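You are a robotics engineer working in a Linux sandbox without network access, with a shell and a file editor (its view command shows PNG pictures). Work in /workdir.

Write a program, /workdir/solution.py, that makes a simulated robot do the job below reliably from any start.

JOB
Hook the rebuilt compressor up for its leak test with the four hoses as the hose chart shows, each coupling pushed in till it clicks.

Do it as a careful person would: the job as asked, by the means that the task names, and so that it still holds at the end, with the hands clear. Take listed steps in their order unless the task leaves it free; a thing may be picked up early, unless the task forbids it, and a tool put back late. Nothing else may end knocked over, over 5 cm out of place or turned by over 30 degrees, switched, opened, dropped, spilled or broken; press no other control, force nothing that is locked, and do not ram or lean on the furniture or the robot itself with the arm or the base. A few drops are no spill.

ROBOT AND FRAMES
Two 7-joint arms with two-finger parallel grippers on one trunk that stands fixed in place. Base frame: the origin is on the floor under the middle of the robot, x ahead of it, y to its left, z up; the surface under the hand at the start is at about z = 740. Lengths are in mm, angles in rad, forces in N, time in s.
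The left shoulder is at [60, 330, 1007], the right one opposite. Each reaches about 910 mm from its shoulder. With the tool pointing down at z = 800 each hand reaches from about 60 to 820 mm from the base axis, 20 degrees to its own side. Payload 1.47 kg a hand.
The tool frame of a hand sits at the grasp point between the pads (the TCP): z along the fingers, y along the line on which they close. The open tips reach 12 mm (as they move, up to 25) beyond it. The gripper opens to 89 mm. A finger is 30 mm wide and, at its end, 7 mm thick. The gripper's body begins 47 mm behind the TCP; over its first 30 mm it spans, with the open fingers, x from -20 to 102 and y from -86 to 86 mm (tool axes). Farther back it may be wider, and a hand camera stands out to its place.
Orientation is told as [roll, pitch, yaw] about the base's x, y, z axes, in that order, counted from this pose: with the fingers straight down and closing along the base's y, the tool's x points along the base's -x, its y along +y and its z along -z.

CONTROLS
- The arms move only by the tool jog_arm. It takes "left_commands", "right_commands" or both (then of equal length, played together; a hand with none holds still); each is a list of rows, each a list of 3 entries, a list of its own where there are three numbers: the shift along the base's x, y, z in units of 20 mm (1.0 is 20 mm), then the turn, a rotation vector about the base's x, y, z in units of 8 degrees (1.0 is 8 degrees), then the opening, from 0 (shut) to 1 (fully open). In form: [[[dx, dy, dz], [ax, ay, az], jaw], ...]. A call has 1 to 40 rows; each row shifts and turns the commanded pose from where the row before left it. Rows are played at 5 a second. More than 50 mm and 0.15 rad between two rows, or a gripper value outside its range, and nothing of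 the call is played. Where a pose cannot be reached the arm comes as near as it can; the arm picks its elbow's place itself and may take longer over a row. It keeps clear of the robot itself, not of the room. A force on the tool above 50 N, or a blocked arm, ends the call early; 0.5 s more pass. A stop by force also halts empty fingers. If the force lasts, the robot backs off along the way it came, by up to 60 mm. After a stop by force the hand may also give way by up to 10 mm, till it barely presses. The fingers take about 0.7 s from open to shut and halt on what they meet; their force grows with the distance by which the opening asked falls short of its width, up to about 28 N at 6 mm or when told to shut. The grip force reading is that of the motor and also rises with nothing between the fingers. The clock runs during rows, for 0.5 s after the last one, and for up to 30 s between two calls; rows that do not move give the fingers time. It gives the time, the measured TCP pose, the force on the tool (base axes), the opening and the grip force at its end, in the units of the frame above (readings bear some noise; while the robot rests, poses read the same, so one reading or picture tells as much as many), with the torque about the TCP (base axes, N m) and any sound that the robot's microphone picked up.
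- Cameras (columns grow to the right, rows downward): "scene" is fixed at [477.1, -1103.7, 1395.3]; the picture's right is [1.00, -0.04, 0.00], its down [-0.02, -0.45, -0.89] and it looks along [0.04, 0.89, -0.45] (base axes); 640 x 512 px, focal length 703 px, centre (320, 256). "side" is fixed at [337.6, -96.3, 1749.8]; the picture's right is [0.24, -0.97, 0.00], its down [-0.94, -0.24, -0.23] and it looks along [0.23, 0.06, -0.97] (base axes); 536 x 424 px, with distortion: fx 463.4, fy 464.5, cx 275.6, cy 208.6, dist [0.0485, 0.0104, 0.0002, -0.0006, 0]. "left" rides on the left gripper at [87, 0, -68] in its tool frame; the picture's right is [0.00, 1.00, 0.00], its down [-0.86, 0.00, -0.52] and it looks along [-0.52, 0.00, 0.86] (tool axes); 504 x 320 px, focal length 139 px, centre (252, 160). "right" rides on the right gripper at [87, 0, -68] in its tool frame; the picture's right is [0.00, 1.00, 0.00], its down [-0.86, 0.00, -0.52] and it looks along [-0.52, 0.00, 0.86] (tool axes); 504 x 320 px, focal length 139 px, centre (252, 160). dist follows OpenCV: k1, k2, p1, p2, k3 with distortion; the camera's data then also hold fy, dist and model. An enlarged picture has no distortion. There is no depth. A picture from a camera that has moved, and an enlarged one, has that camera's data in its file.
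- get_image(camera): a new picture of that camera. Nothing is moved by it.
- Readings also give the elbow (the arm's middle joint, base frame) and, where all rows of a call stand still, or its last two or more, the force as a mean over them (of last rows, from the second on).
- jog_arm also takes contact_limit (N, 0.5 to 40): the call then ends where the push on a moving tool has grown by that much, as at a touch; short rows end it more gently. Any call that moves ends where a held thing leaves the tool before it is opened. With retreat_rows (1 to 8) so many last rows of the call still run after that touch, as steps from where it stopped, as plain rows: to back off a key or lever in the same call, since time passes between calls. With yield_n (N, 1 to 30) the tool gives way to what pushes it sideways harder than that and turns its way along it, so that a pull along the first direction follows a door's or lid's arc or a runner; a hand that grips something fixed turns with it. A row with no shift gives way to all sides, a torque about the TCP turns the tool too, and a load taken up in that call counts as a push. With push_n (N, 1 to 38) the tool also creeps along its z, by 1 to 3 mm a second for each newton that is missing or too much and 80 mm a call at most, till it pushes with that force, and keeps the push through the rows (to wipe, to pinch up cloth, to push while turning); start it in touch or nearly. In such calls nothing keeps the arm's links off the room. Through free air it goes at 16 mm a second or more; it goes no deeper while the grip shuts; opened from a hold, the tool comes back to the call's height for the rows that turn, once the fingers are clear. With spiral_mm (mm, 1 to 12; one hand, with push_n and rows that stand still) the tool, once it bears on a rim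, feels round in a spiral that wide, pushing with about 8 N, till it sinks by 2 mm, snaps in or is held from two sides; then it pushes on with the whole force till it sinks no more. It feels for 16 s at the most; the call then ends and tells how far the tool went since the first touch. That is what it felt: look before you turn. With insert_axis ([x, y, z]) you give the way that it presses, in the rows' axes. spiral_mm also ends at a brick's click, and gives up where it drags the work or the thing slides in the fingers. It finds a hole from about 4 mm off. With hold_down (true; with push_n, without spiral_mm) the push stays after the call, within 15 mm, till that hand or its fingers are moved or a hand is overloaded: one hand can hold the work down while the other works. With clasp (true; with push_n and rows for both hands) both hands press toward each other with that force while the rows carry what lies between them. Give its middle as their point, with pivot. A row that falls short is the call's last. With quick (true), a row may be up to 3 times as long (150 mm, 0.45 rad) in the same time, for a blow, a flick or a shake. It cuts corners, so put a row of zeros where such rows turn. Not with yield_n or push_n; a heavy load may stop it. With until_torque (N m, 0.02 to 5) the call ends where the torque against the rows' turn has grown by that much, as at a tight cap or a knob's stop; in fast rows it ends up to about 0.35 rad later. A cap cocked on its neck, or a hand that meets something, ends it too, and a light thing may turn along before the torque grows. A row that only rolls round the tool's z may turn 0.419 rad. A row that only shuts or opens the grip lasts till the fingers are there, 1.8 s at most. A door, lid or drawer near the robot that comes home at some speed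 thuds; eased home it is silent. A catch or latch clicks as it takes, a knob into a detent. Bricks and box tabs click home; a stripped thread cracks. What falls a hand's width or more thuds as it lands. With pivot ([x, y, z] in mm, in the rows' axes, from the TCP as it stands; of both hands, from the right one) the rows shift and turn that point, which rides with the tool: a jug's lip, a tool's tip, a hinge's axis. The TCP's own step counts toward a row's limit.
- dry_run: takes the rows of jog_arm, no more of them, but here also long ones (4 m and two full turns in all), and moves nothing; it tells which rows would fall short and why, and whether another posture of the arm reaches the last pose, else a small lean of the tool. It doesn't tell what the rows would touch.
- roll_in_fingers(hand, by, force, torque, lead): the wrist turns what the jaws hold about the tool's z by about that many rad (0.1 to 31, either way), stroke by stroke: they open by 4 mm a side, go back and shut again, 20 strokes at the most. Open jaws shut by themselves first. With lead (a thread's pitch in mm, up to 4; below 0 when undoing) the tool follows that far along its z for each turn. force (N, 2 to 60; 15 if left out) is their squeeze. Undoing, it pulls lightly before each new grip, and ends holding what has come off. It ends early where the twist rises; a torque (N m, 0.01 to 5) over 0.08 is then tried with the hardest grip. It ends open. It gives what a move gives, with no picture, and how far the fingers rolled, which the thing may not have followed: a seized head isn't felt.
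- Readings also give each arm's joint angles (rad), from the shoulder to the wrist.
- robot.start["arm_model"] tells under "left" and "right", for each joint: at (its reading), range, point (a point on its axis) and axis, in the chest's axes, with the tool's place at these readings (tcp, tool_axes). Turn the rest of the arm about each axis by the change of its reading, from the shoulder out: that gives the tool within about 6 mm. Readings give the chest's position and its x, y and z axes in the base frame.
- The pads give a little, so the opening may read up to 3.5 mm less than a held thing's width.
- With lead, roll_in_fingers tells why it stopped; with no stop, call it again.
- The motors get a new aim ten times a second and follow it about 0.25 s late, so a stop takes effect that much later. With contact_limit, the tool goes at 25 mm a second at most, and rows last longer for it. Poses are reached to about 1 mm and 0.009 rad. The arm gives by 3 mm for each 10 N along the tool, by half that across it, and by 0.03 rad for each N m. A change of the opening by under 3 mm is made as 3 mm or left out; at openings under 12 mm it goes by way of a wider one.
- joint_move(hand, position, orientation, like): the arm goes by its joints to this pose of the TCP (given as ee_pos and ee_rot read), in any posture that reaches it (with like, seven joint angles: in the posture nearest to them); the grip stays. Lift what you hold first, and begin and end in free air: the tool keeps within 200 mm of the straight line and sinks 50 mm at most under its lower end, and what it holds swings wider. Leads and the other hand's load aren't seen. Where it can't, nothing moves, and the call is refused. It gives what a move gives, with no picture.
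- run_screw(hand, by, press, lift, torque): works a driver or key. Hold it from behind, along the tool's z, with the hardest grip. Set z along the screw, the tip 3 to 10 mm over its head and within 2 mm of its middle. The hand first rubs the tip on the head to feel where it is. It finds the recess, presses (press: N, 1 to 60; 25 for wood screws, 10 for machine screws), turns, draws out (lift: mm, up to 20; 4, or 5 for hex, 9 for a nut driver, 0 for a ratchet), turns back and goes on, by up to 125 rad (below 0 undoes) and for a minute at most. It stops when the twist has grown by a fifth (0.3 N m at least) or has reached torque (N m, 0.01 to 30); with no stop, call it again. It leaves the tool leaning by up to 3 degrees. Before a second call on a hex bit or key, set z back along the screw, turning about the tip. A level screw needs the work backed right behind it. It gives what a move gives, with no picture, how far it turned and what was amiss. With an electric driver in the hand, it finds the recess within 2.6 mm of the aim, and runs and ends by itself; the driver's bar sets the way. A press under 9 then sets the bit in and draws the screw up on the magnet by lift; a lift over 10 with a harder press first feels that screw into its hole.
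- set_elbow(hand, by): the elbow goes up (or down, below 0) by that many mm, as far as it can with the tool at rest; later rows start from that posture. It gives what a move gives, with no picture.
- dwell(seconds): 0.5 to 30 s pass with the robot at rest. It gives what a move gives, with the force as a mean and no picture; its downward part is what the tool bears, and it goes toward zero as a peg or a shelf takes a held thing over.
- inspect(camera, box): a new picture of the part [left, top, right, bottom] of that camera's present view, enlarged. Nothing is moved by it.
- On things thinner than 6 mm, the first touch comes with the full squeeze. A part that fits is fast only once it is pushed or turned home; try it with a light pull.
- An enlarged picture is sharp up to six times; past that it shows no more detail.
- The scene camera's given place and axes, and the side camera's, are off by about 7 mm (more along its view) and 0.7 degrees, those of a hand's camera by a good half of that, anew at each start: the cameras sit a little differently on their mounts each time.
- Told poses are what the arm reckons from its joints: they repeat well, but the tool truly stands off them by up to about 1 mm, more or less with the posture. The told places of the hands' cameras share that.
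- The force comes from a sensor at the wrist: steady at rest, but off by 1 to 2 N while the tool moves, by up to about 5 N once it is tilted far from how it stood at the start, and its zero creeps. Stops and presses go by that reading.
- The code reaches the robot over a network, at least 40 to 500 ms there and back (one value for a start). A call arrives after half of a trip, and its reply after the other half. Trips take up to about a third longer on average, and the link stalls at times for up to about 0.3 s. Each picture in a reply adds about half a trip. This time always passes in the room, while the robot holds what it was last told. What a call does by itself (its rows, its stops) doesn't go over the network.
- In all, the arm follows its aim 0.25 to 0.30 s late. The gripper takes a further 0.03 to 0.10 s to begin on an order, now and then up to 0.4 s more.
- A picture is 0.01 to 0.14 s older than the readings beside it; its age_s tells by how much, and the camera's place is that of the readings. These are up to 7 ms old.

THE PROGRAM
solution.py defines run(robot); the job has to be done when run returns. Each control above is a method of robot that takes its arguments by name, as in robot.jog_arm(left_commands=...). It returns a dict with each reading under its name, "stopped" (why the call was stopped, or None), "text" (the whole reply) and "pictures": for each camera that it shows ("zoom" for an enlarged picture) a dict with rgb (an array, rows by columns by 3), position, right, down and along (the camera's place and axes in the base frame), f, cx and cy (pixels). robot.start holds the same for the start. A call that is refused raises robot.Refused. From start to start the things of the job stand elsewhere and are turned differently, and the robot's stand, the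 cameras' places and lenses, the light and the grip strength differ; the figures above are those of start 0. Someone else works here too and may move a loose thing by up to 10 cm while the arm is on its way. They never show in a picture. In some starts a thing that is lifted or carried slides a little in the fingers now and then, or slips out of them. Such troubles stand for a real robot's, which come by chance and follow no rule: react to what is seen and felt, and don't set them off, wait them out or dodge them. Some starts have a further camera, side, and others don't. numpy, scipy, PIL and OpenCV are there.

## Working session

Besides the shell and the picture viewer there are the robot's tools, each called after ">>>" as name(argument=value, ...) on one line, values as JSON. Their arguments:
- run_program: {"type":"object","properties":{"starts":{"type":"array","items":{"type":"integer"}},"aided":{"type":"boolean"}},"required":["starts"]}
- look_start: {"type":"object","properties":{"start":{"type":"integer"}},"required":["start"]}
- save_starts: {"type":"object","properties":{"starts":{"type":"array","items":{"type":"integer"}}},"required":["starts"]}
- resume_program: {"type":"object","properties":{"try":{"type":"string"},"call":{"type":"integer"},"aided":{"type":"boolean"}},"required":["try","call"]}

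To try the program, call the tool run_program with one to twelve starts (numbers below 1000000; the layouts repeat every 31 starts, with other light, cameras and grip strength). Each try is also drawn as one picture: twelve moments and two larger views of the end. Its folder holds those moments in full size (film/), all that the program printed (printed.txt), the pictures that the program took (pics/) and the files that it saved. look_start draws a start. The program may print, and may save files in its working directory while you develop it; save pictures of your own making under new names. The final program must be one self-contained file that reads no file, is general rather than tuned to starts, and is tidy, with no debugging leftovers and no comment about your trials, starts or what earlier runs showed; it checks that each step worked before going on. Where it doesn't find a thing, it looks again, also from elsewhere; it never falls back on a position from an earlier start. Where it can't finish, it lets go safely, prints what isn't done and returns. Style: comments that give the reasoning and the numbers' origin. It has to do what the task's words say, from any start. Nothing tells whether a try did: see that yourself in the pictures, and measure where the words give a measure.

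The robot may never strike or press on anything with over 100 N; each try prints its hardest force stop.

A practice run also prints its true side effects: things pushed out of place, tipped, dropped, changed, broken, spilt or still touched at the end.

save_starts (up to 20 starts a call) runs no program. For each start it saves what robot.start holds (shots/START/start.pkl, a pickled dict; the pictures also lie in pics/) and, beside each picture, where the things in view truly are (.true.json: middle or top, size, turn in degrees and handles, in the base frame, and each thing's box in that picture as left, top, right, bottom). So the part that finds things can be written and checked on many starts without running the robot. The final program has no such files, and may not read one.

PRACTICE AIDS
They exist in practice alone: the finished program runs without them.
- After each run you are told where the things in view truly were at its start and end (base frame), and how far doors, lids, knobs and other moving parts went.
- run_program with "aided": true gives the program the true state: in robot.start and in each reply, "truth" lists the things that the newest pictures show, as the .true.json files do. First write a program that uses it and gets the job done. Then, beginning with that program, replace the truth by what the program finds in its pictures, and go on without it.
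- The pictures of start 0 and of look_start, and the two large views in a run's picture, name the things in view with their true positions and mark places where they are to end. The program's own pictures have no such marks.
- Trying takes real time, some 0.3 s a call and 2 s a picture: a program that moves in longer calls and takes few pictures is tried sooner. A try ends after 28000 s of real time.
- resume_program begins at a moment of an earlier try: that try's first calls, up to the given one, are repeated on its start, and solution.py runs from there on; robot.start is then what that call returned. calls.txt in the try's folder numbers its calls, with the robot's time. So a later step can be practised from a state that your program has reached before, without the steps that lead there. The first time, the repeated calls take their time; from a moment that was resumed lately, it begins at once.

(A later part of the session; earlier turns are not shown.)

```bash
cd /workdir && cat src/10_head.py src/20_view.py src/30_sockets.py
```

```text
"""Hook the compressor up for its leak test: four hoses, eight push-in couplings.

The hand cameras find the sockets (which also calibrates the cameras' mounts),
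read the hose chart and find the couplings.  A hose is done one end at a time:
a hand takes the coupling from above, stands it upright, measures how it sits
in the fingers and pushes it down into its socket until it snaps.

Lengths are in mm, forces in N, angles in rad; the frame is the robot's base.
"""
import itertools
from collections import namedtuple

import cv2
import numpy as np
from scipy import ndimage
from scipy.optimize import least_squares
from scipy.spatial import ConvexHull
from scipy.spatial.transform import Rotation

UP = np.array([0.0, 0.0, 1.0])
BENCH = 740.0                      # height of the bench top, from the task

# Sockets as the chart lists them, left to right, with the height of their
# mouths over the bench; the height tells which unit a socket belongs to.
SOCKETS = {"INLET": 104.0, "N2": 71.0, "GAS": 52.0, "VAC": 52.0,
           "LOW": 52.0, "HIGH": 52.0, "S": 150.0, "D": 150.0}
HOLE_RADIUS = 5.8                  # a socket's hole with its steel ring

# A coupling's parts as (from, to, radius) along its axis, which points to the
# nipple; 0 is the middle of the coloured body.  49 mm in all, 16 mm thick.
NIPPLE = (11.0, 23.5, 3.2)
BODY = (-11.0, 11.0, 8.2)
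FERRULE = (-25.0, -11.0, 5.2)
HOSE_STUB = (-35.0, -25.0, 4.5)    # the hose runs straight for about this long
HOSE_BEYOND = (-60.0, -33.0, 6.5)  # where it may be bent either way

COLOURS = ("yellow", "green", "blue", "red")


# ---------------------------------------------------------------- geometry

def unit(v):
    return np.asarray(v, float) / np.linalg.norm(v)


def turn(vector):
    """Rotation matrix of a rotation vector."""
    return Rotation.from_rotvec(vector).as_matrix()


def turn_between(start, end):
    """Rotation vector (base axes) that takes one orientation to another."""
    return Rotation.from_matrix(end @ start.T).as_rotvec()


def frame(z, x):
    """Orientation with this z axis, and its x axis as near to x as can be."""
    z = unit(z)
    x = unit(np.asarray(x, float) - z * np.dot(x, z))
    return np.column_stack([x, np.cross(z, x), z])


def across(axis):
    """Two unit vectors square to the axis and to each other."""
    return frame(axis, np.eye(3)[np.argmin(np.abs(axis))]).T[:2]


def ramp(value, low, high):
    """0 at low, 1 at high, straight between; low may be the greater."""
    return np.clip((value - low) / (high - low), 0.0, 1.0)


# ---------------------------------------------------------------- pictures

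class Camera:
    """What has been learnt about a hand camera."""

    def __init__(self):
        self.mount = np.zeros(6)   # shift and turn from the told pose, own axes
        self.cast = None           # chroma of the grey bench


class View:
    """One picture of a hand camera, with its place and its colour masks."""

    def __init__(self, picture, camera):
        self.camera = camera
        self.f = picture["f"]
        self.centre = np.array([picture["cx"], picture["cy"]])
        self.told_position = np.array(picture["position"], float)
        self.told_axes = np.column_stack([picture[k] for k in ("right", "down", "along")])
        self.size = np.array(picture["rgb"].shape[1::-1])
        # Log ratios of the channels do not depend on the light's strength; the
        # 6 added keeps the grain of black parts from reading as colour.
        logs = np.log(cv2.GaussianBlur(picture["rgb"].astype(np.float32), (0, 0), 0.7) + 6)
        chroma = np.stack([logs[..., 0] - logs[..., 1], logs[..., 2] - logs[..., 1]], -1)
        if camera.cast is None:
            grey = np.abs(chroma).max(-1) < 0.25
            camera.cast = np.median(chroma[grey], axis=0)
        self.red_green, self.blue_green = np.moveaxis(chroma - camera.cast, -1, 0)
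        self.masks, self.depths = {}, {}

    def pose(self, mount=None):
        mount = self.camera.mount if mount is None else mount
        return (self.told_position + self.told_axes @ mount[:3],
                self.told_axes @ turn(mount[3:]))

    def project(self, points, mount=None):
        """Pixels of points, and how many mm a pixel spans at each."""
        position, axes = self.pose(mount)
        local = (np.asarray(points) - position) @ axes
        span = np.maximum(local[..., 2], 1.0) / self.f
        return self.centre + local[..., :2] / span[..., None], span

    def at_height(self, pixel, z):
        """Where the ray of a pixel meets the height z."""
        position, axes = self.pose()
        ray = axes @ np.append((pixel - self.centre) / self.f, 1.0)
        return position + np.multiply.outer((z - position[2]) / ray[2], ray)

    def shows(self, pixels, margin=0.0):
        margin = np.asarray(margin)[..., None]
        return np.all((pixels >= margin) & (pixels <= self.size - 1 - margin), axis=-1)

    def mask(self, colour):
        """How much each pixel looks like this colour, from 0 to 1.

        The pure colours lie at (log R/G, log B/G) = yellow (0.3, -1.7), green
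        (-1.1, -0.7), blue (-0.8, 0.7), red (1.5, -0.1) and brass (0.2, -0.7).
        Kept out are the pump's teal (-0.9, 0), the compressor's blue plate
        (-1.6, 0.6) and the next bench's green (-0.35, -0.2).
        """
        if colour not in self.masks:
            u, w = self.red_green, self.blue_green
            self.masks[colour] = {
                "yellow": lambda: ramp(w, -0.55, -0.92) * ramp(np.abs(u - 0.25), 0.5, 0.35),
                "green": lambda: ramp(u, -0.25, -0.75) * ramp(w - 0.25 * u, 0.05, -0.05),
                "blue": lambda: ramp(w, 0.22, 0.62) * ramp(u + 1.9 * w, -0.2, 0.05) * ramp(u, 0.1, -0.1),
                "red": lambda: ramp(u, 0.4, 1.0) * ramp(w, -0.75, -0.5),
                "brass": lambda: ramp(w, -0.15, -0.55) * ramp(np.abs(u - 0.15), 0.4, 0.25),
            }[colour]().astype(np.float32)
        return self.masks[colour]

    def depth_in(self, colour):
        """How many pixels each pixel lies inside a patch of this colour."""
        if colour not in self.depths:
            patch = cv2.medianBlur(np.uint8(self.mask(colour) > 0.4), 3)
            self.depths[colour] = cv2.distanceTransform(patch, cv2.DIST_L2, 0)
        return self.depths[colour]

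    def hoses(self, but=None):
        """How much each pixel looks like any hose, but for that of one colour."""
        if ("hoses", but) not in self.masks:
            self.masks["hoses", but] = np.max([self.mask(c) for c in COLOURS if c != but], axis=0)
        return self.masks["hoses", but]


def sample(image, pixels):
    """The image's values at (column, row) places, 0 outside of it."""
    return ndimage.map_coordinates(image, [pixels[..., 1], pixels[..., 0]], order=1)


# ---------------------------------------------------------------- sockets

def find_holes(view):
    """Round colourless spots that brass encloses, as (pixel, long radius)."""
    brass = view.mask("brass")
    solid = brass > 0.5
    spots, _ = ndimage.label(ndimage.binary_fill_holes(solid) & ~solid)
    holes = []
    for label, box in enumerate(ndimage.find_objects(spots), 1):
        box = tuple(slice(max(s.start - 3, 0), s.stop + 3) for s in box)
        spot = spots[box] == label
        if spot.sum() < 12:
            continue
        weight = ndimage.binary_dilation(spot) * (1 - brass[box])
        rows, columns = np.mgrid[:spot.shape[0], :spot.shape[1]]
        places = np.stack([columns.ravel() + box[1].start, rows.ravel() + box[0].start])
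        radii = 2 * np.sqrt(np.linalg.eigvalsh(np.cov(places[:, spot.ravel()], bias=True)))
        # An ellipse fills its own second moments; glints and gaps do not.
        if spot.sum() > 0.92 * np.pi * radii.prod() and radii[0] > 0.45 * radii[1]:
            holes.append((np.average(places, axis=1, weights=weight.ravel()), radii[1]))
    return holes


def meeting_point(sightings):
    """The point nearest to the rays of these (view, pixel) pairs."""
    lhs, rhs = np.zeros((3, 3)), np.zeros(3)
    for view, pixel in sightings:
        origin = view.pose()[0]
        ray = unit(view.at_height(pixel, BENCH) - origin)
        square = np.eye(3) - np.outer(ray, ray)
        lhs += square
        rhs += square @ origin
    return np.linalg.lstsq(lhs, rhs, rcond=None)[0]


def group_holes(views, tolerance):
    """Sort the holes of several views into sockets: [(point, sightings)]."""
    holes = [(view, pixel, radius) for view in views for pixel, radius in find_holes(view)]

    def agrees(hole, point):
        view, pixel, radius = hole
        seen, span = view.project(point)
        return (np.linalg.norm(seen - pixel) * span < tolerance
                and 0.65 < radius * span / HOLE_RADIUS < 1.45)

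    guesses = []
    for a, b in itertools.combinations(holes, 2):
        if np.linalg.norm(a[0].told_position - b[0].told_position) < 60:
            continue               # too short a base line for a depth
        point = meeting_point([a[:2], b[:2]])
        off = min(abs(point[2] - BENCH - height) for height in SOCKETS.values())
        if off < 2 * tolerance and agrees(a, point) and agrees(b, point):
            guesses.append((off, {i for i, hole in enumerate(holes) if agrees(hole, point)}))
    groups = []
    while guesses:
        _, members = max(guesses, key=lambda guess: (len(guess[1]), -guess[0]))
        sightings = [holes[i][:2] for i in sorted(members)]
        groups.append((meeting_point(sightings), sightings))
        guesses = [guess for guess in guesses if not guess[1] & members]
    return groups


def adjust(groups, cameras):
    """Fit the sockets' places and the cameras' mounts to all sightings at once."""
    spread = np.array([4.0] * 3 + [0.007] * 3)   # mount errors that the task gives
    count = 3 * len(groups)

    def misfit(x):
        mounts = dict(zip(cameras, x[count:].reshape(-1, 6) * spread))
        errors = [0.4 * x[count:]]               # weighs them against 0.4 px of noise
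        for point, (_, sightings) in zip(x[:count].reshape(-1, 3), groups):
            errors += [view.project(point, mounts[view.camera])[0] - pixel
                       for view, pixel in sightings]
        return np.concatenate(errors)

    start = np.concatenate([point for point, _ in groups] + [c.mount / spread for c in cameras])
    x = least_squares(misfit, start, loss="soft_l1").x
    for camera, mount in zip(cameras, x[count:].reshape(-1, 6)):
        camera.mount = mount * spread
    return x[:count].reshape(-1, 3)


def locate_sockets(views, cameras):
    """The sockets' mouths by name; a unit counts only with all its sockets seen."""
    points = []
    for tolerance in (9.0, 4.0, 2.0):            # shrinks as the mounts get known
        groups = group_holes(views, tolerance)
        if not groups:
            return {}
        points = adjust(groups, cameras)
    found = {}
    for height in set(SOCKETS.values()):
        names = [name for name in SOCKETS if SOCKETS[name] == height]
        level = sorted((p for p in points if abs(p[2] - BENCH - height) < 6), key=lambda p: -p[1])
        if len(level) == len(names):
            found.update(zip(names, level))
    return found
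```

```bash
cd /workdir && cat src/35_chart.py src/40_couplings.py
```

```text
# ---------------------------------------------------------------- the chart

def read_chart(view, place):
    """The two sockets that each colour joins, or {} if the picture does not tell.

    The chart, at about this place, draws a hose as an arch between two dots.
    The eight dots stand in a level row, in the order of the sockets.
    """
    span = view.project(place)[1]
    dots = []
    for colour in COLOURS:
        # Pixels lie up to 6 mm deep in a dot, and 3 mm in an arch.
        cores, count = ndimage.label(ndimage.binary_dilation(view.depth_in(colour) * span > 4, iterations=3))
        dots += [(column, row, colour)
                 for row, column in ndimage.center_of_mass(cores > 0, cores, range(1, count + 1))]
    for _, level, _ in dots:
        colours = [colour for _, row, colour in sorted(dots) if abs(row - level) * span < 20]
        if sorted(colours) == sorted(2 * COLOURS):
            return {colour: [name for name, seen in zip(SOCKETS, colours) if seen == colour]
                    for colour in COLOURS}
    return {}

# ---------------------------------------------------------------- couplings

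Coupling = namedtuple("Coupling", "colour centre axis")

MOST_DOUBT = 0.4                   # couplings score under 0.3, look-alikes mostly over 0.5
RING = np.array([[np.cos(t), np.sin(t)] for t in np.arange(16) * np.pi / 8])


def cover(view, pixels, coupling, part, blur):
    """How much of each pixel a part's silhouette covers, with edges so soft (mm)."""
    low, high, radius = part
    rim = coupling.centre + radius * RING @ across(coupling.axis)
    corners, span = view.project(np.concatenate([rim + low * coupling.axis, rim + high * coupling.axis]))
    edges = ConvexHull(corners).equations
    outside = (pixels @ edges[:, :2].T + edges[:, 2]).max(axis=1) * span.mean()
    return ramp(outside, blur, -blur)


def draw(view, pixels, coupling, blur):
    """What shows of the body, the ferrule and the hose, painted from far to near."""
    parts = [NIPPLE, BODY, FERRULE, HOSE_STUB]
    if np.dot(coupling.axis, coupling.centre - view.pose()[0]) > 0:
        parts.reverse()
    shown, free = {}, 1.0
    for part in parts:
        covered = cover(view, pixels, coupling, part, blur)
        shown[part], free = covered * free, free * (1 - covered)
    return shown[BODY], shown[FERRULE], shown[HOSE_STUB]


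class Patch:
    """The pixels of one view that tell about a coupling, and their colours."""

    def __init__(self, view, coupling):
        self.view = view
        middle, self.span = view.project(coupling.centre - 8 * coupling.axis)
        step = max(1.0, 0.6 / self.span)
        offsets = np.arange(-32, 32, step * self.span) / self.span
        pixels = middle + np.stack(np.meshgrid(offsets, offsets), -1).reshape(-1, 2)
        pixels = pixels[view.shows(pixels)]
        pixels = pixels[cover(view, pixels, coupling, (-33.0, 18.0, 13.0), 0.1) > 0]
        self.pixels = pixels
        self.colour = sample(view.mask(coupling.colour), pixels)
        self.brass = sample(view.mask("brass"), pixels)
        self.weight = ((1 - sample(view.hoses(but=coupling.colour), pixels))
                       * (1 - cover(view, pixels, coupling, HOSE_BEYOND, 1.0)))

    def misfit(self, coupling, blur):
        body, _, hose = draw(self.view, self.pixels, coupling, max(blur, self.span))
        return (body + hose - self.colour) * self.weight

    def doubt(self, coupling):
        """The share of the coupling's area that the picture contradicts."""
        body, ferrule, _ = draw(self.view, self.pixels, coupling, self.span)
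        wrong = np.sum(self.misfit(coupling, 0.0) ** 2)
        # The ferrule glints, so to be half brass is all that is asked of it.
        wrong += 2 * max(0.0, np.sum(ferrule * self.weight * (0.5 - self.brass)))
        return wrong / max(np.sum(body * self.weight), 1.0)


def moved(coupling, change):
    """The coupling shifted by change[:3] and its axis bent by change[3:] / 25 mm."""
    return coupling._replace(centre=coupling.centre + change[:3],
                             axis=unit(coupling.axis + change[3:] / 25))


def fit_coupling(views, guess, stiffness=0.05 * np.eye(6)):
    """Move the model till its silhouettes lie on those in the views (Gauss-Newton).

    The stiffness holds it to the guess.  Returns it, with the doubt in each view.
    """
    change = np.zeros(6)
    for blur in (2.5, 0.6):
        patches = [Patch(view, moved(guess, change)) for view in views]

        def misfit(trial):
            return np.concatenate([patch.misfit(moved(guess, trial), blur) for patch in patches]
                                  + [stiffness @ trial])

        for _ in range(5):
            now = misfit(change)
            slopes = np.column_stack([(misfit(change + 0.2 * e) - now) / 0.2 for e in np.eye(6)])
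            # The damping keeps a step from running off where the views tell little.
            step = -np.linalg.solve(slopes.T @ slopes + 0.5 * np.eye(6), slopes.T @ now)
            change += step
            if np.abs(step).max() < 0.15:
                break
    coupling = moved(guess, change)
    return coupling, np.array([Patch(view, coupling).doubt(coupling) for view in views])


def directions(count):
    """Unit vectors spread evenly over the sphere (a Fibonacci spiral)."""
    z = np.linspace(-1, 1, count)
    angle = np.arange(count) * np.pi * (3 - np.sqrt(5))
    return np.column_stack([np.sqrt(1 - z * z) * np.cos(angle), np.sqrt(1 - z * z) * np.sin(angle), z])


def guess_coupling(views, colour, ray):
    """The likeliest coupling on a line of points, and the views that show it."""
    likeness = []
    for view in views:
        pixels, span = view.project(ray)
        radius = sample(view.depth_in(colour), pixels) * span
        likeness.append(ramp(radius, 3.5, 7.0) * ramp(radius, 13.0, 10.0) * view.shows(pixels, 8 / span))
    best = np.argmax(ndimage.gaussian_filter1d(np.sum(likeness, axis=0), 1.5))
    views = [view for view, like in zip(views, likeness) if like[best] > 0.3]
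    if len(views) < 2:
        return None, []
    axes = directions(500)

    def seen(name, along):
        return sum(sample(view.mask(name), view.project(ray[best] + along * axes)[0]) for view in views)

    score = (seen(colour, -29) + seen(colour, -35) + seen("brass", -18) - 0.5 * seen(colour, -18)
             + 0.5 * (seen(colour, 7) + seen(colour, -7)) - seen(colour, 20))
    if score.max() < 1.8 * len(views):
        return None, []
    return Coupling(colour, ray[best], axes[np.argmax(score)]), views


def has_hose(view, coupling):
    """False if no hose is where the coupling's must be, which rules out caps and knobs."""
    ring = coupling.centre - 48 * coupling.axis + 6 * RING @ across(coupling.axis)
    pixels = view.project(ring)[0]
    return not view.shows(pixels).all() or sample(view.hoses(), pixels).max() > 0.5


def find_couplings(views, colour):
    """The couplings of this colour that at least two views show, the surest first."""
    found, tried = [], []
    for view in views:
        depth = view.depth_in(colour)
        peaks = np.argwhere((depth == ndimage.maximum_filter(depth, 9)) & (depth > 2))[:, ::-1]
        for pixel in peaks:
            ray = view.at_height(pixel, BENCH + np.arange(2.0, 260.0, 3.0))
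            # Even at its farthest, on the bench, a body is thicker than a hose.
            if depth[pixel[1], pixel[0]] * view.project(ray[0])[1] < 5.8:
                continue
            guess, showing = guess_coupling(views, colour, ray)
            if guess is None or any(np.linalg.norm(guess.centre - old) < 10 for old in tried):
                continue
            tried.append(guess.centre)
            coupling, doubts = fit_coupling(showing, guess)
            doubt = np.sort(doubts)[1]
            if doubt < MOST_DOUBT and all(has_hose(view, coupling) for view in showing):
                found.append((doubt, coupling))
    couplings = []
    for _, coupling in sorted(found, key=lambda pair: pair[0]):
        if all(np.linalg.norm(coupling.centre - other.centre) > 14 for other in couplings):
            couplings.append(coupling)
    return couplings
```

```bash
cd /workdir && cat src/50_hand.py src/55_grasps.py
```

```text
# ---------------------------------------------------------------- arms

Pose = namedtuple("Pose", "position axes")

TOOL_DOWN = np.diag([-1.0, 1.0, -1.0])       # the tool's axes at roll = pitch = yaw = 0
CAMERA_PLACE = np.array([87.0, 0.0, -68.0])  # in tool axes, from the task
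CAMERA_AXES = frame([-0.516, 0.0, 0.856], [0.0, 1.0, 0.0])
PICTURE = np.array([504.0, 320.0])
FOCAL = 139.0
OPENING = 89.0
EASY_JOINTS = [-0.05, -0.49, -0.12, 2.22, -0.03, 1.23, -0.16]   # elbow up, wrist mid-range


def pitched(degrees, yaw=0.0):
    """Tool axes with the camera on the far side, pitched up from straight down."""
    pitch = np.radians(degrees)
    return turn(UP * np.radians(yaw)) @ frame([np.sin(pitch), 0, -np.cos(pitch)],
                                              [np.cos(pitch), 0, np.sin(pitch)])


def camera_at(place, axes):
    """The tool's pose that puts its camera at this place."""
    return Pose(np.asarray(place, float) - axes @ CAMERA_PLACE, axes)


class Hand:
    """One arm with its gripper and its camera."""

    def __init__(self, robot, name):
        self.robot, self.name, self.camera = robot, name, Camera()
        self.side = 1 if name == "left" else -1
        self.home = Pose(np.array([430.0, 420.0 * self.side, 1080.0]), pitched(10))
        self.note(robot.start)
        self.gap = self.width

    def note(self, reply):
        def read(key):
            return np.array(reply[f"{self.name}_{key}"], float)

        self.pose = Pose(read("ee_pos"), Rotation.from_euler("xyz", read("ee_rot")).as_matrix() @ TOOL_DOWN)
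        self.force, self.width = read("ft_force"), float(read("grip_width"))
        self.joints, self.elbow = read("joint angles"), read("elbow")
        self.stopped, self.text = reply.get("stopped"), reply.get("text", "")

    def row(self, shift=np.zeros(3), spin=np.zeros(3)):
        return [(shift / 20).tolist(), (spin / np.radians(8)).tolist(), self.gap / OPENING]

    def rows(self, path, pace, swing):
        """Rows along the path, each of pace mm and swing rad at the most."""
        rows = []
        for start, end in zip([self.pose, *path], path):
            shift, spin = end.position - start.position, turn_between(start.axes, end.axes)
            count = int(max(np.linalg.norm(shift) / pace, np.linalg.norm(spin) / swing)) + 1
            rows += [self.row(shift / count, spin / count)] * count
        return rows

    def play(self, rows, **limits):
        for first in range(0, len(rows), 40):
            self.note(self.robot.jog_arm(**{f"{self.name}_commands": rows[first:first + 40]}, **limits))
            if self.stopped:
                break

    def move(self, *path, pace=40.0, **limits):
        """Go along the path; tells whether the tool got to its end."""
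        self.play(self.rows(path, pace, 0.13), **limits)
        return np.linalg.norm(self.pose.position - path[-1].position) < 5 and not self.stopped

    def shift(self, by, **options):
        return self.move(Pose(self.pose.position + by, self.pose.axes), **options)

    def reaches(self, *path):
        rows = self.rows(path, 400.0, 1.0)
        return "fall short" not in self.robot.dry_run(**{f"{self.name}_commands": rows})["text"]

    def set_gap(self, gap):
        self.gap = gap
        self.play([self.row()] * 2)

    def holds(self):
        """Whether the fingers are shut on something as thick as a coupling's body."""
        return self.gap == 0 and 13.5 < self.width < 19.5

    def unwind(self):
        """Go home in a posture that leaves every joint room to turn."""
        angles = Rotation.from_matrix(self.home.axes @ TOOL_DOWN).as_euler("xyz")
        try:
            self.note(self.robot.joint_move(hand=self.name, position=self.home.position.tolist(),
                                            orientation=angles.tolist(), like=EASY_JOINTS))
        except self.robot.Refused:
            self.move(self.home)

    def swing_wrist_aside(self):
        """Keep the wrist from hanging under a level tool.

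        With the sixth joint bent backward the wrist juts out on the side away
        from the elbow, so an elbow at shoulder height puts it beside the tool.
        """
        if self.joints[5] < 0 and self.elbow[2] > 985:
            self.note(self.robot.set_elbow(hand=self.name, by=975 - self.elbow[2]))

    def settle(self):
        self.note(self.robot.dwell(seconds=0.5))

    def look(self, target, zoom):
        """An enlarged picture with the target as near to its middle as can be."""
        position, axes = self.pose
        local = ((target - position) @ axes - CAMERA_PLACE) @ CAMERA_AXES
        size = PICTURE / zoom
        corner = np.clip((PICTURE - size) / 2 + FOCAL * local[:2] / max(local[2], 1.0), 0, PICTURE - size)
        box = [int(round(edge)) for edge in (*corner, *(corner + size))]
        return View(self.robot.inspect(camera=self.name, box=box)["pictures"]["zoom"], self.camera)

    def look_from(self, pose, target, zoom, **limits):
        self.move(pose, **limits)
        self.settle()
        return self.look(target, zoom)


# ---------------------------------------------------------------- grips and rakes

Grip = namedtuple("Grip", "pose approach lean gap")   # lean: of the tool toward the hose
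Rake = namedtuple("Rake", "pose pull")                # shut fingers set down, then drawn by pull

FINGER_TIP = 24.5                                     # of nearly shut fingers, beyond the TCP
FINGER_CORNER = np.array([-15.0, 0.0, FINGER_TIP])    # on the nipple's side
FINGER_THICK = 7.0


def box_points(x, y, z):
    """Points at most 12 mm apart that fill a box."""
    lines = [np.linspace(low, high, int((high - low) / 12) + 2) for low, high in (x, y, z)]
    return np.stack(np.meshgrid(*lines), -1).reshape(-1, 3)


# The hand in tool axes, measured in pictures of it: the fingers' links, the
# body, the box at its back and the camera.
HAND_POINTS = np.concatenate([
    box_points((-8, 8), (-63, 63), (-70, -38)), box_points((-30, 30), (-50, 50), (-190, -50)),
    box_points((-53, -36), (-15, 15), (-122, -88)), box_points((36, 108), (-16, 16), (-125, -68))])
# The wrist's housing juts out 146 mm from the tool's axis, on a side that the arm picks.
WRIST_POINTS = np.column_stack([146 * RING, np.full(len(RING), -267.0)])

# What stands on the bench, as boxes (socket, x range, y range, height) from
# that socket's foot, measured in pictures: pump, nitrogen tap, panel, compressor.
UNITS = (("INLET", (-28, 190), (-46, 46), 10), ("INLET", (-27, 62), (-36, 36), 91),
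         ("INLET", (62, 190), (-45, 45), 115), ("INLET", (-13, 13), (-13, 13), 104),
         ("N2", (-22, 22), (-22, 22), 6), ("N2", (-16, 85), (-16, 16), 71),
         ("GAS", (-30, 85), (-176, 26), 38), ("GAS", (-13, 13), (-163, 13), 52),
         ("GAS", (45, 85), (-176, 26), 95), ("S", (-20, 170), (-100, 52), 10),
         ("S", (-22, 170), (-84, 36), 135), ("S", (-13, 13), (-61, 13), 150))


def hand_points(pose, gap):
    """Points that fill the hand at this pose and opening, and a ring for the wrist."""
    half = gap / 2 + FINGER_THICK
    fingers = [box_points((-15, 15), (-half, half), (12, FINGER_TIP)),
               box_points((-15, 15), (-half - 4, half + 4), (-30, 10))]
    return pose.position + np.concatenate([*fingers, HAND_POINTS, WRIST_POINTS]) @ pose.axes.T


def lowest_of_wrist(pose):
    return (pose.position + WRIST_POINTS @ pose.axes.T)[:, 2].min()


def clearance(points, boxes):
    """How far the points keep from the boxes, at the least; below 0 inside of one."""
    return min((np.maximum(low - points, points - high).max(axis=1).min() for low, high in boxes),
               default=np.inf)


def make_grip(coupling, approach, lean, gap, bench):
    """The grip of a coupling from this side, and how far past its axis the fingers reach.

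    The camera is on the hose's side and the tool leans that way: once the
    coupling stands upright, the camera is on top and the wrist well over the
    bench.  The fingers stop 2 mm short of the body's end, to clear the socket.
    """
    axis = coupling.axis
    approach = frame(axis, approach)[:, 0]
    axes = frame(approach * np.cos(lean) + axis * np.sin(lean), -axis)
    position = coupling.centre + (BODY[1] - 2) * axis - axes @ FINGER_CORNER
    lowest = (position + FINGER_TIP * axes[:, 2])[2] - np.abs(axes[2, :2]) @ [15.0, gap / 2 + FINGER_THICK]
    depth = min(2.0, (lowest - bench - 0.5) / max(-approach[2], 0.05))
    return Grip(Pose(position + depth * approach, axes), approach, lean, gap), depth


def backed_off(pose, by):
    return Pose(pose.position - by * pose.axes[:, 2], pose.axes)


def shifted(pose, by):
    return Pose(pose.position + by, pose.axes)


def in_tool(coupling, pose):
    return coupling._replace(centre=(coupling.centre - pose.position) @ pose.axes,
                             axis=coupling.axis @ pose.axes)


def in_base(held, pose):
    return held._replace(centre=pose.position + pose.axes @ held.centre, axis=pose.axes @ held.axis)


def upright(held, tip):
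    """The tool's pose that stands a held coupling on its nipple at this place.

    The tool points away from the robot, and 11 degrees down at the least for the wrist's sake.
    """
    lean = max(np.arctan2(held.axis[2], -held.axis[0]), np.radians(11))
    axes = pitched(90 - np.degrees(lean))
    return Pose(tip - axes @ (held.centre + NIPPLE[1] * held.axis), axes)


def crowding(grip, coupling, others, views, bench):
    """The share of the fingertips' room that other hoses and couplings take up."""
    side = np.arange(9.0, grip.gap / 2 + FINGER_THICK + 2.1, 2.0)
    grid = np.meshgrid(np.linspace(-16, 16, 9), np.concatenate([side, -side]), [24.0, 17.0, 10.0])
    points = grip.pose.position + np.stack(grid, -1).reshape(-1, 3) @ grip.pose.axes.T
    # A hose can only be where every view that shows the place has one; and
    # higher than two lying hoses it would give way.
    taken, shown = points[:, 2] < bench + 16, np.zeros(len(points), bool)
    for view in views:
        pixels = view.project(points)[0]
        shows = view.shows(pixels)
        taken &= (sample(view.hoses(but=coupling.colour), pixels) > 0.5) | ~shows
        shown |= shows
    taken &= shown
    for other in others:           # their ferrules and nipples have no colour
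        along = np.clip((points - other.centre) @ other.axis, FERRULE[0], NIPPLE[1])
        taken |= np.linalg.norm(points - other.centre - np.outer(along, other.axis), axis=1) < 5.5
    return taken.mean()


def lies_under(views, colour, other):
    """Whether the other hose cuts this one into pieces in any view."""
    for view in views:
        pieces, _ = ndimage.label(view.mask(colour) > 0.3, np.ones((3, 3)))
        touched = np.unique(pieces[ndimage.binary_dilation(view.mask(other) > 0.5, iterations=3)])
        boxes = ndimage.find_objects(pieces)
        span = (view.told_position[2] - BENCH) / view.f
        lengths = [span * max(s.stop - s.start for s in boxes[label - 1]) for label in touched if label]
        if sum(length > 35 for length in lengths) > 1:       # longer than a coupling's body
            return True
    return False


def shows_hose(views, colour, line):
    """Whether a hose of this colour crosses the line of points in every view that shows it."""
    lines = [(view, view.project(line)[0]) for view in views]
    return all(sample(view.mask(colour), pixels).max() > 0.5
               for view, pixels in lines if view.shows(pixels).all())
```

```bash
cd /workdir && cat src/60_job.py
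```

```text
# ---------------------------------------------------------------- the job

SEATED = 12.0          # a body's middle over its socket's mouth, once it has snapped in
MOST_PUSH = 41.0       # push fits take up to 35 N; the robot stops at 50
GIVE = 0.65            # mm that the level hand yields to 1 N from below
TOUCH = 15.0           # ends a move near things; a dragged hose and the sensor's drift stay under it
MOST_STEPS = 24        # eight ends, with room for rakes, slips and things that were moved

# Looks for couplings as (target, camera's offset from it, tool's pitch, zoom),
# from the panel's foot and for the left hand; the right hand mirrors them.
# Looks overlap, so that two of them show each place.
OVER_BENCH = (((-135, 150, 0), (-150, 0, 340), 33, 2.0), ((-135, 360, 0), (-60, 0, 360), 25, 2.0))
FROM_FRONT = (((-20, 80, 70), (-230, 0, 190), 50, 2.0), ((-20, 260, 90), (-230, 0, 190), 50, 2.0))
FROM_HIGH = (((30, 80, 40), (-110, 0, 440), 28, 2.6), ((30, 260, 40), (-110, 0, 440), 28, 2.6),
             ((-90, 480, 0), (-90, 0, 400), 25, 2.0), ((-250, 200, 0), (-20, 0, 380), 20, 2.0))

Plan = namedtuple("Plan", "cost coupling means socket")     # means: a Grip or a Rake


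class Job:
    """What is known of the bench, and the steps that get the hoses plugged in."""

    def __init__(self, robot):
        self.hands = [Hand(robot, "left"), Hand(robot, "right")]
        self.middle = np.array([700.0, 0.0, BENCH])    # the panel's foot; where to look first
        self.sockets, self.chart = {}, {}
        self.plugged = set()
        self.tried = []                                # poses of all grips and rakes so far

    # ------------------------------------------------------------ looking

    def tour(self, stations):
        """Pictures from both hands; stations(side) lists (target, camera's offset, axes, zoom)."""
        views = []
        for hand in self.hands:
            for target, offset, axes, zoom in stations(hand.side):
                views.append(hand.look_from(camera_at(target + offset, axes), target, zoom))
            hand.move(hand.home)
        return views

    def find_sockets(self):
        """Look at the units from many sides, and from further aside if a socket is missing."""
        def stations(side):
            outer = self.middle + ([0, 270 + aside, 90] if side > 0 else [0, -280 + aside, 150])
            panel = self.middle + [0, 20 + aside, 52]
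            return [(outer, [-30, 40 * side, 270], pitched(25), 2.2),
                    (outer, [-170, 0, 230], pitched(45), 2.2),
                    (outer, [-60, -90 * side, 250], pitched(25), 2.2),
                    (panel, [-30, 0, 270], pitched(25), 2.2),
                    (panel, [-60, -60 * side, 250], pitched(10, -70 * side), 2.2),
                    (panel, [-180, 30 * side, 230], pitched(50), 2.2)]

        views = []
        for aside in (0, 90, -90):
            views += self.tour(stations)
            self.sockets = locate_sockets(views, [hand.camera for hand in self.hands])
            print({k: v.round(1).tolist() for k, v in self.sockets.items()})  # dev
            if len(self.sockets) == len(SOCKETS):
                self.middle = (self.sockets["VAC"] + self.sockets["LOW"]) / 2
                self.middle[2] = np.mean([mouth[2] - SOCKETS[name] for name, mouth in self.sockets.items()])
                return True
        return False

    def find_chart(self):
        """Read the chart, which stands behind the panel; from elsewhere if a dot is hidden."""
        dots = self.middle + [175, 0, 105]
        for offset, hand in itertools.product(([-350, 30, 170], [-300, 110, 250], [-400, -60, 220]), self.hands):
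            pose = camera_at(dots + np.multiply(offset, [1, hand.side, 1]), pitched(52))
            self.chart = read_chart(hand.look_from(pose, dots, 2.2), dots)
            hand.move(hand.home)
            print(self.chart)  # dev
            if self.chart:
                return True
        return False

    def survey(self, looks):
        return self.tour(lambda side: [(self.middle + np.multiply(target, [1, side, 1]), offset, pitched(pitch), zoom)
                                       for target, offset, pitch, zoom in looks])

    def is_loose(self, coupling):
        """False for a coupling that has been plugged in, and for brass taken for yellow."""
        return not any(np.linalg.norm((coupling.centre - mouth)[:2]) < 14
                       and coupling.centre[2] < mouth[2] + 2 * SEATED * (name in self.plugged)
                       for name, mouth in self.sockets.items())

    def check_plugs(self):
        """Strike off any socket in which the chart's colour is not seen to sit."""
        unsure = [(colour, name) for colour, names in self.chart.items() for name in names
                  if name in self.plugged]
        for looks in (FROM_FRONT, FROM_HIGH[:2]):
            if unsure:
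                views = self.survey(looks)
                unsure = [(colour, name) for colour, name in unsure
                          if not self.is_seated(views, colour, name)]
        self.plugged -= {name for _, name in unsure}

    def is_seated(self, views, colour, socket):
        guess = Coupling(colour, self.sockets[socket] + SEATED * UP, -UP)
        views = [view for view in views if view.shows(view.project(guess.centre)[0], 25)]
        if not views:
            return False
        coupling, doubts = fit_coupling(views, guess, np.diag([3.0, 3, 0.05, 3, 3, 3]))
        print("seated?", socket, coupling.centre - guess.centre, doubts)  # dev
        # One that is in the hole but has not snapped stands 5 to 6 mm higher.
        return doubts.min() < MOST_DOUBT and abs(coupling.centre[2] - guess.centre[2]) < 3.5

    # ------------------------------------------------------------ planning

    def obstacles(self, hoses=False):
        """Boxes round the units and the seated couplings, or round the hoses that rise from those."""
        boxes = [(self.sockets[name] - [9, 9, 0], self.sockets[name] + [9, 9, 200 if hoses else 40])
                 for name in self.plugged]
        return boxes if hoses else boxes + [
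            (np.append(self.sockets[name][:2] + [x[0], y[0]], 0.0),
             np.append(self.sockets[name][:2] + [x[1], y[1]], self.middle[2] + height))
            for name, x, y, height in UNITS]

    def grips(self, coupling, others, views):
        """(cost, grip) for the ways to take a coupling.

        A plain grip costs about 7.  One that may graze a unit costs some 30
        more, one with a finger over another hose some 100 more.
        """
        bench, hard, soft = self.middle[2], self.obstacles(), self.obstacles(hoses=True)
        down = frame(coupling.axis, -UP)[:, 0]
        for roll, lean, gap in itertools.product(range(-160, 181, 20), (15, 25, 35), (28.0, 22.0)):
            approach = turn(coupling.axis * np.radians(roll)) @ down
            grip, depth = make_grip(coupling, approach, np.radians(lean), gap, bench)
            if depth < -3.0 or lowest_of_wrist(grip.pose) < bench + 5:
                continue
            points = hand_points(grip.pose, gap)
            room = min(clearance(points - back * grip.pose.axes[:, 2], hard) for back in (0, 45))
            if room > -5:          # the boxes are a little larger than what they hold
                yield (3 * np.linalg.norm(turn_between(grip.pose.axes, pitched(90 - lean)))
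                       + 0.15 * (lean - 15) + 0.5 * (2 - depth) + 0.3 * (28 - gap)
                       + 10 * ramp(room, 25, 3) + 30 * ramp(room, 3, -5)
                       + 10 * ramp(clearance(points, soft), 5, -5)
                       + 2000 * crowding(grip, coupling, others, views, bench)), grip

    def rakes(self, coupling, views):
        """(cost, rake) for the ways to draw a coupling away from the units, by itself or by its hose."""
        bench, hard = self.middle[2], self.obstacles()
        if clearance(coupling.centre[None], hard) > 90:      # further than the hand is wide
            return
        level = frame(UP, coupling.axis)[:, 0]
        for way, along, behind, tilt, facing in itertools.product(
                (1, -1), (0, 45, 90, 140, 200), (16, 24, 36), (0, 20, 35), (1, -1)):
            pull = way * np.cross(UP, level)
            spot = coupling.centre - along * coupling.axis
            if pull[0] > 0.3 or not shows_hose(views, coupling.colour,
                                               spot + np.outer(np.arange(6 - behind, 40), pull)):
                continue
            # The fingers slant away from the pull, which keeps the hand off the units.
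            axes = frame(-UP - np.tan(np.radians(tilt)) * pull, facing * level)
            tip = spot - behind * pull
            tip[2] = max(bench + 1.5 + FINGER_THICK * np.sin(np.radians(tilt)), spot[2] - 8 - 0.1 * along)
            rake = Rake(Pose(tip - FINGER_TIP * axes[:, 2], axes), 110 * pull)
            points = hand_points(rake.pose, 0.0)
            room = min(clearance(points + by, hard) for by in (0, 40 * UP, rake.pull / 2, rake.pull))
            if room > 2:
                yield 40 + 0.05 * along + 0.3 * (36 - behind) + 0.1 * tilt + 10 * ramp(room, 12, 2), rake

    def repeat_cost(self, pose):
        """A way that has been tried here has failed, or the coupling would be gone."""
        return sum(15 + 40 * (np.linalg.norm(turn_between(pose.axes, old.axes)) < 0.2)
                   for old in self.tried if np.linalg.norm(pose.position - old.position) < 25)

    def plans(self, views):
        """What could be done next, the cheapest first."""
        free = {colour: [name for name in names if name not in self.plugged]
                for colour, names in self.chart.items()}
        loose = [coupling for colour in COLOURS if free[colour]
                 for coupling in find_couplings(views, colour) if self.is_loose(coupling)]
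        print("loose", [(c.colour, c.centre.round().tolist(), c.axis.round(1).tolist()) for c in loose])  # dev
        plans = []
        for colour, names in free.items():
            ends = [coupling for coupling in loose if coupling.colour == colour][:len(names)]
            for coupling in ends:
                # The hose runs off to one side: its left end goes to the left socket.
                left = (coupling.centre[1] > np.mean([end.centre[1] for end in ends])
                        if len(ends) == 2 else coupling.axis[1] > 0)
                socket, cost = names[0 if left else -1], 0.0
                if len(names) == 2:
                    # Finish a hose before the next.  Begin at its lower socket,
                    # which leaves the free end resting on the bench.
                    cost += 50 + 0.2 * (SOCKETS[socket] - min(SOCKETS[name] for name in names))
                    # A hose that is pulled from under another, or over it, drags it to
                    # the units: so take the topmost first, and those nearest to the units.
                    cost += 30 * sum(lies_under(views, colour, other) for other in COLOURS
                                     if other != colour and len(free[other]) == 2)
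                    cost += 0.06 * (self.middle[0] - np.mean([end.centre[0] - 150 * end.axis[0] for end in ends]))
                others = [other for other in loose if other is not coupling]
                for ways in (self.grips(coupling, others, views), self.rakes(coupling, views)):
                    options = [Plan(cost + extra + self.repeat_cost(means.pose), coupling, means, socket)
                               for extra, means in ways]
                    plans += sorted(options, key=lambda plan: plan.cost)[:8]
                    print("  ", colour, socket, round(cost), sorted(round(o.cost) for o in options)[:3])  # dev
        return sorted(plans, key=lambda plan: plan.cost)

    def over(self, pose):
        """Above the pose and before the hoses' arches, where the hand can move fast."""
        return Pose(np.array([min(pose.position[0], self.middle[0] - 180), pose.position[1], 1050.0]), pose.axes)

    def way_to(self, hand, grip):
        """Down to a view of the coupling from aside, then to one from straight before the fingers."""
        far, sideways = backed_off(grip.pose, 110), 90 * grip.pose.axes[:, 1]

        def merit(by):             # room first; then toward the robot, up and outward
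            room = clearance(hand_points(shifted(far, by), grip.gap), self.obstacles())
            return min(room, 15), by @ [-1.0, 0.3 * hand.side, 1.0]

        aside = shifted(far, max((sideways, -sideways), key=merit))
        return self.over(aside), aside, backed_off(grip.pose, 45)

    def way_from(self, grasp, held, socket):
        """Up, then upright before the socket, then over it."""
        mouth = self.sockets[socket]
        return shifted(grasp, 60 * UP), upright(held, mouth + [-90, 0, 55]), upright(held, mouth + 27 * UP)

    def way_of_rake(self, rake):
        above = shifted(rake.pose, 40 * UP)
        before = shifted(above, rake.pull / 2)
        return self.over(before), before, above, rake.pose, shifted(rake.pose, rake.pull)

    def choose(self, plans):
        """The cheapest plan that a hand can follow all the way, with that hand; the nearer if both can."""
        for plan in plans:
            pose, mouth = plan.means.pose, self.sockets[plan.socket]
            for hand in sorted(self.hands, key=lambda hand: -hand.side * (pose.position[1] + mouth[1])):
                if isinstance(plan.means, Rake):
                    way = self.way_of_rake(plan.means)
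                else:
                    held = in_tool(plan.coupling, pose)
                    way = (*self.way_to(hand, plan.means), pose, *self.way_from(pose, held, plan.socket),
                           upright(held, mouth - 25 * UP))
                if hand.reaches(*way):
                    return plan, hand
            print("out of reach", plan.socket, round(plan.cost))  # dev
        return None, None

    # ------------------------------------------------------------ handling

    def rake(self, hand, rake):
        over, before, above, down, _ = self.way_of_rake(rake)
        hand.gap = 0.0
        if hand.move(over) and hand.move(before, above, contact_limit=TOUCH):
            hand.move(down, pace=5, contact_limit=5)
            print("rake", hand.name, rake, hand.pose.position - down.position)  # dev
            hand.shift(rake.pull + UP, pace=10, contact_limit=10)

    def pick(self, hand, coupling, grip):
        """Look at the coupling from near and take it; returns it in tool axes, or None."""
        over, aside, near = self.way_to(hand, grip)
        hand.gap = grip.gap
        hand.move(over)
        views = [hand.look_from(pose, coupling.centre, 4.0, contact_limit=TOUCH) for pose in (aside, near)]
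        seen, doubts = fit_coupling(views, coupling)
        print("pick", hand.name, grip[1:], seen.centre - coupling.centre, seen.axis, doubts)  # dev
        if doubts.max() > 1.5 * MOST_DOUBT or np.linalg.norm(seen.centre - coupling.centre) > 10:
            return None            # it has been moved since the survey, or is hidden
        grip, depth = make_grip(seen, grip.approach, grip.lean, grip.gap, self.middle[2])
        hand.move(backed_off(grip.pose, 25), grip.pose, pace=5, contact_limit=10)
        # Fingers that stay 4 mm short of the axis would squeeze the body out.
        if np.linalg.norm(hand.pose.position - grip.pose.position) < 4 + max(depth, 0):
            hand.set_gap(0.0)
        print("width", hand.width, hand.force, hand.pose.position - grip.pose.position)  # dev
        if not hand.holds():
            return None
        held = in_tool(seen, hand.pose)
        # The fingers centre what they hold.
        return held._replace(centre=held.centre * [1, 0, 1], axis=unit(held.axis * [1, 0, 1]))

    def measure(self, hand, held, socket):
        """From one picture: the coupling in the fingers, and the socket's mouth.

        What the camera's place is off by cancels between the two.
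        """
        hand.settle()
        guess, mouth = in_base(held, hand.pose), self.sockets[socket]
        view = hand.look(guess.centre, 4.0)
        coupling, doubts = fit_coupling([view], guess, np.eye(6))
        holes = [view.at_height(pixel, mouth[2]) for pixel, _ in find_holes(view)]
        hole = min(holes, key=lambda hole: np.linalg.norm(hole - mouth), default=mouth)
        seen = in_tool(coupling, hand.pose)
        print("held", held.centre, held.axis, "seen", seen.centre, seen.axis, doubts, "hole", hole - mouth)  # dev
        return seen, hole if np.linalg.norm(hole - mouth) < 3 else mouth

    def push(self, hand, held, mouth):
        """Push the coupling down in short steps and ease off again; True if it snapped."""
        hand.settle()
        zero, snapped = hand.force, False
        load, height = np.zeros(3), np.inf
        trace = []  # dev
        # In the hole the body is 18 mm over the mouth by 17 N; on the rim it stays at 23.
        while not (snapped or load[2] > MOST_PUSH or height < 5 or load[2] > 17 and height > 20.7):
            # Going with the side force keeps the nipple from binding.
            hand.play([hand.row(0.05 * load * [1, 1, 0] - UP)] * 3)
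            load, height = hand.force - zero, in_base(held, hand.pose).centre[2] - mouth[2]
            snapped = "snap" in hand.text
            trace.append("%.1f/%.0f" % (height, load[2]))  # dev
            if hand.stopped:
                break
        print("push", " ".join(trace), load, snapped, hand.joints, hand.elbow)  # dev
        # Stop short of a pull: 5 N may be enough to draw the coupling out again.
        for _ in range(4):
            if load[2] > 5:
                hand.play([hand.row((0.15 * load * [1, 1, 0] + 0.85 * GIVE * (load[2] - 2) * UP) / 5)] * 5)
                load = hand.force - zero
        print("eased", in_base(held, hand.pose).centre - mouth, load)  # dev
        return snapped

    def plug(self, hand, held, socket):
        """Carry the coupling to its socket and push it home; True if it snapped.

        One that will not go in is put back where it was taken.
        """
        grasp = hand.pose
        lifted, before, hover = self.way_from(grasp, held, socket)
        if hand.move(lifted, before, hover, pace=20, contact_limit=TOUCH):
            if lowest_of_wrist(upright(held, self.sockets[socket] - SEATED * UP)) < self.middle[2] + 30:
                hand.swing_wrist_aside()
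            # The camera looks along the fingers, so what it may misjudge lies that way.
            for shift in (0.0, 0.0, 2.5, -2.5, 5.0, -5.0):
                if not hand.holds():
                    return False
                held, mouth = self.measure(hand, held, socket)
                hand.move(upright(held, mouth + [shift, 0, 3.5]), pace=8, contact_limit=TOUCH)
                if self.push(hand, held, mouth):
                    return True
                hand.move(shifted(hand.pose, 20 * UP), hover, pace=8)
            hand.move(before, pace=20, contact_limit=TOUCH)
        if hand.holds():
            hand.move(lifted, shifted(grasp, 3 * UP), pace=20, contact_limit=10)
        return False

    def leave(self, hand):
        """Let go and go home: back along the fingers, then up before the hoses' arches."""
        if not hand.gap and hand.width > 5:
            hand.set_gap(32.0)
        for _ in range(3):
            back = backed_off(hand.pose, 110)
            if hand.move(back, self.over(back), pace=20, contact_limit=TOUCH) or not hand.stopped:
                break
        hand.gap = OPENING
        hand.move(hand.home)
        hand.unwind()

    def step(self):
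        """Look, and plug one end in or rake one clear; False if nothing can be done."""
        views = []
        for looks in (OVER_BENCH, FROM_FRONT, FROM_HIGH):
            views += self.survey(looks)
            plan, hand = self.choose(self.plans(views))
            if plan:
                break
        else:
            return False
        print("PLAN", hand.name, plan.coupling.colour, plan.socket, type(plan.means).__name__, round(plan.cost))  # dev
        self.tried.append(plan.means.pose)
        if isinstance(plan.means, Rake):
            self.rake(hand, plan.means)
        else:
            held = self.pick(hand, plan.coupling, plan.means)
            if held and self.plug(hand, held, plan.socket):
                self.plugged.add(plan.socket)
        self.leave(hand)
        return True

    def plug_all(self):
        for _ in range(MOST_STEPS):
            print("=====")  # dev
            if not self.step():
                break
            if len(self.plugged) == len(SOCKETS):
                self.check_plugs()
                if len(self.plugged) == len(SOCKETS):
                    break


def run(robot):
    job = Job(robot)
    for hand in job.hands:
        hand.unwind()
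    if not job.find_sockets():
        print("Nothing done: sockets not found:", ", ".join(name for name in SOCKETS if name not in job.sockets))
    elif not job.find_chart():
        print("Nothing done: the hose chart could not be read.")
    else:
        job.plug_all()
        missing = [f"{colour} hose at {name}" for colour, names in job.chart.items()
                   for name in names if name not in job.plugged]
        print("Not done: " + ", ".join(missing) if missing else "All eight couplings have clicked in.")
```

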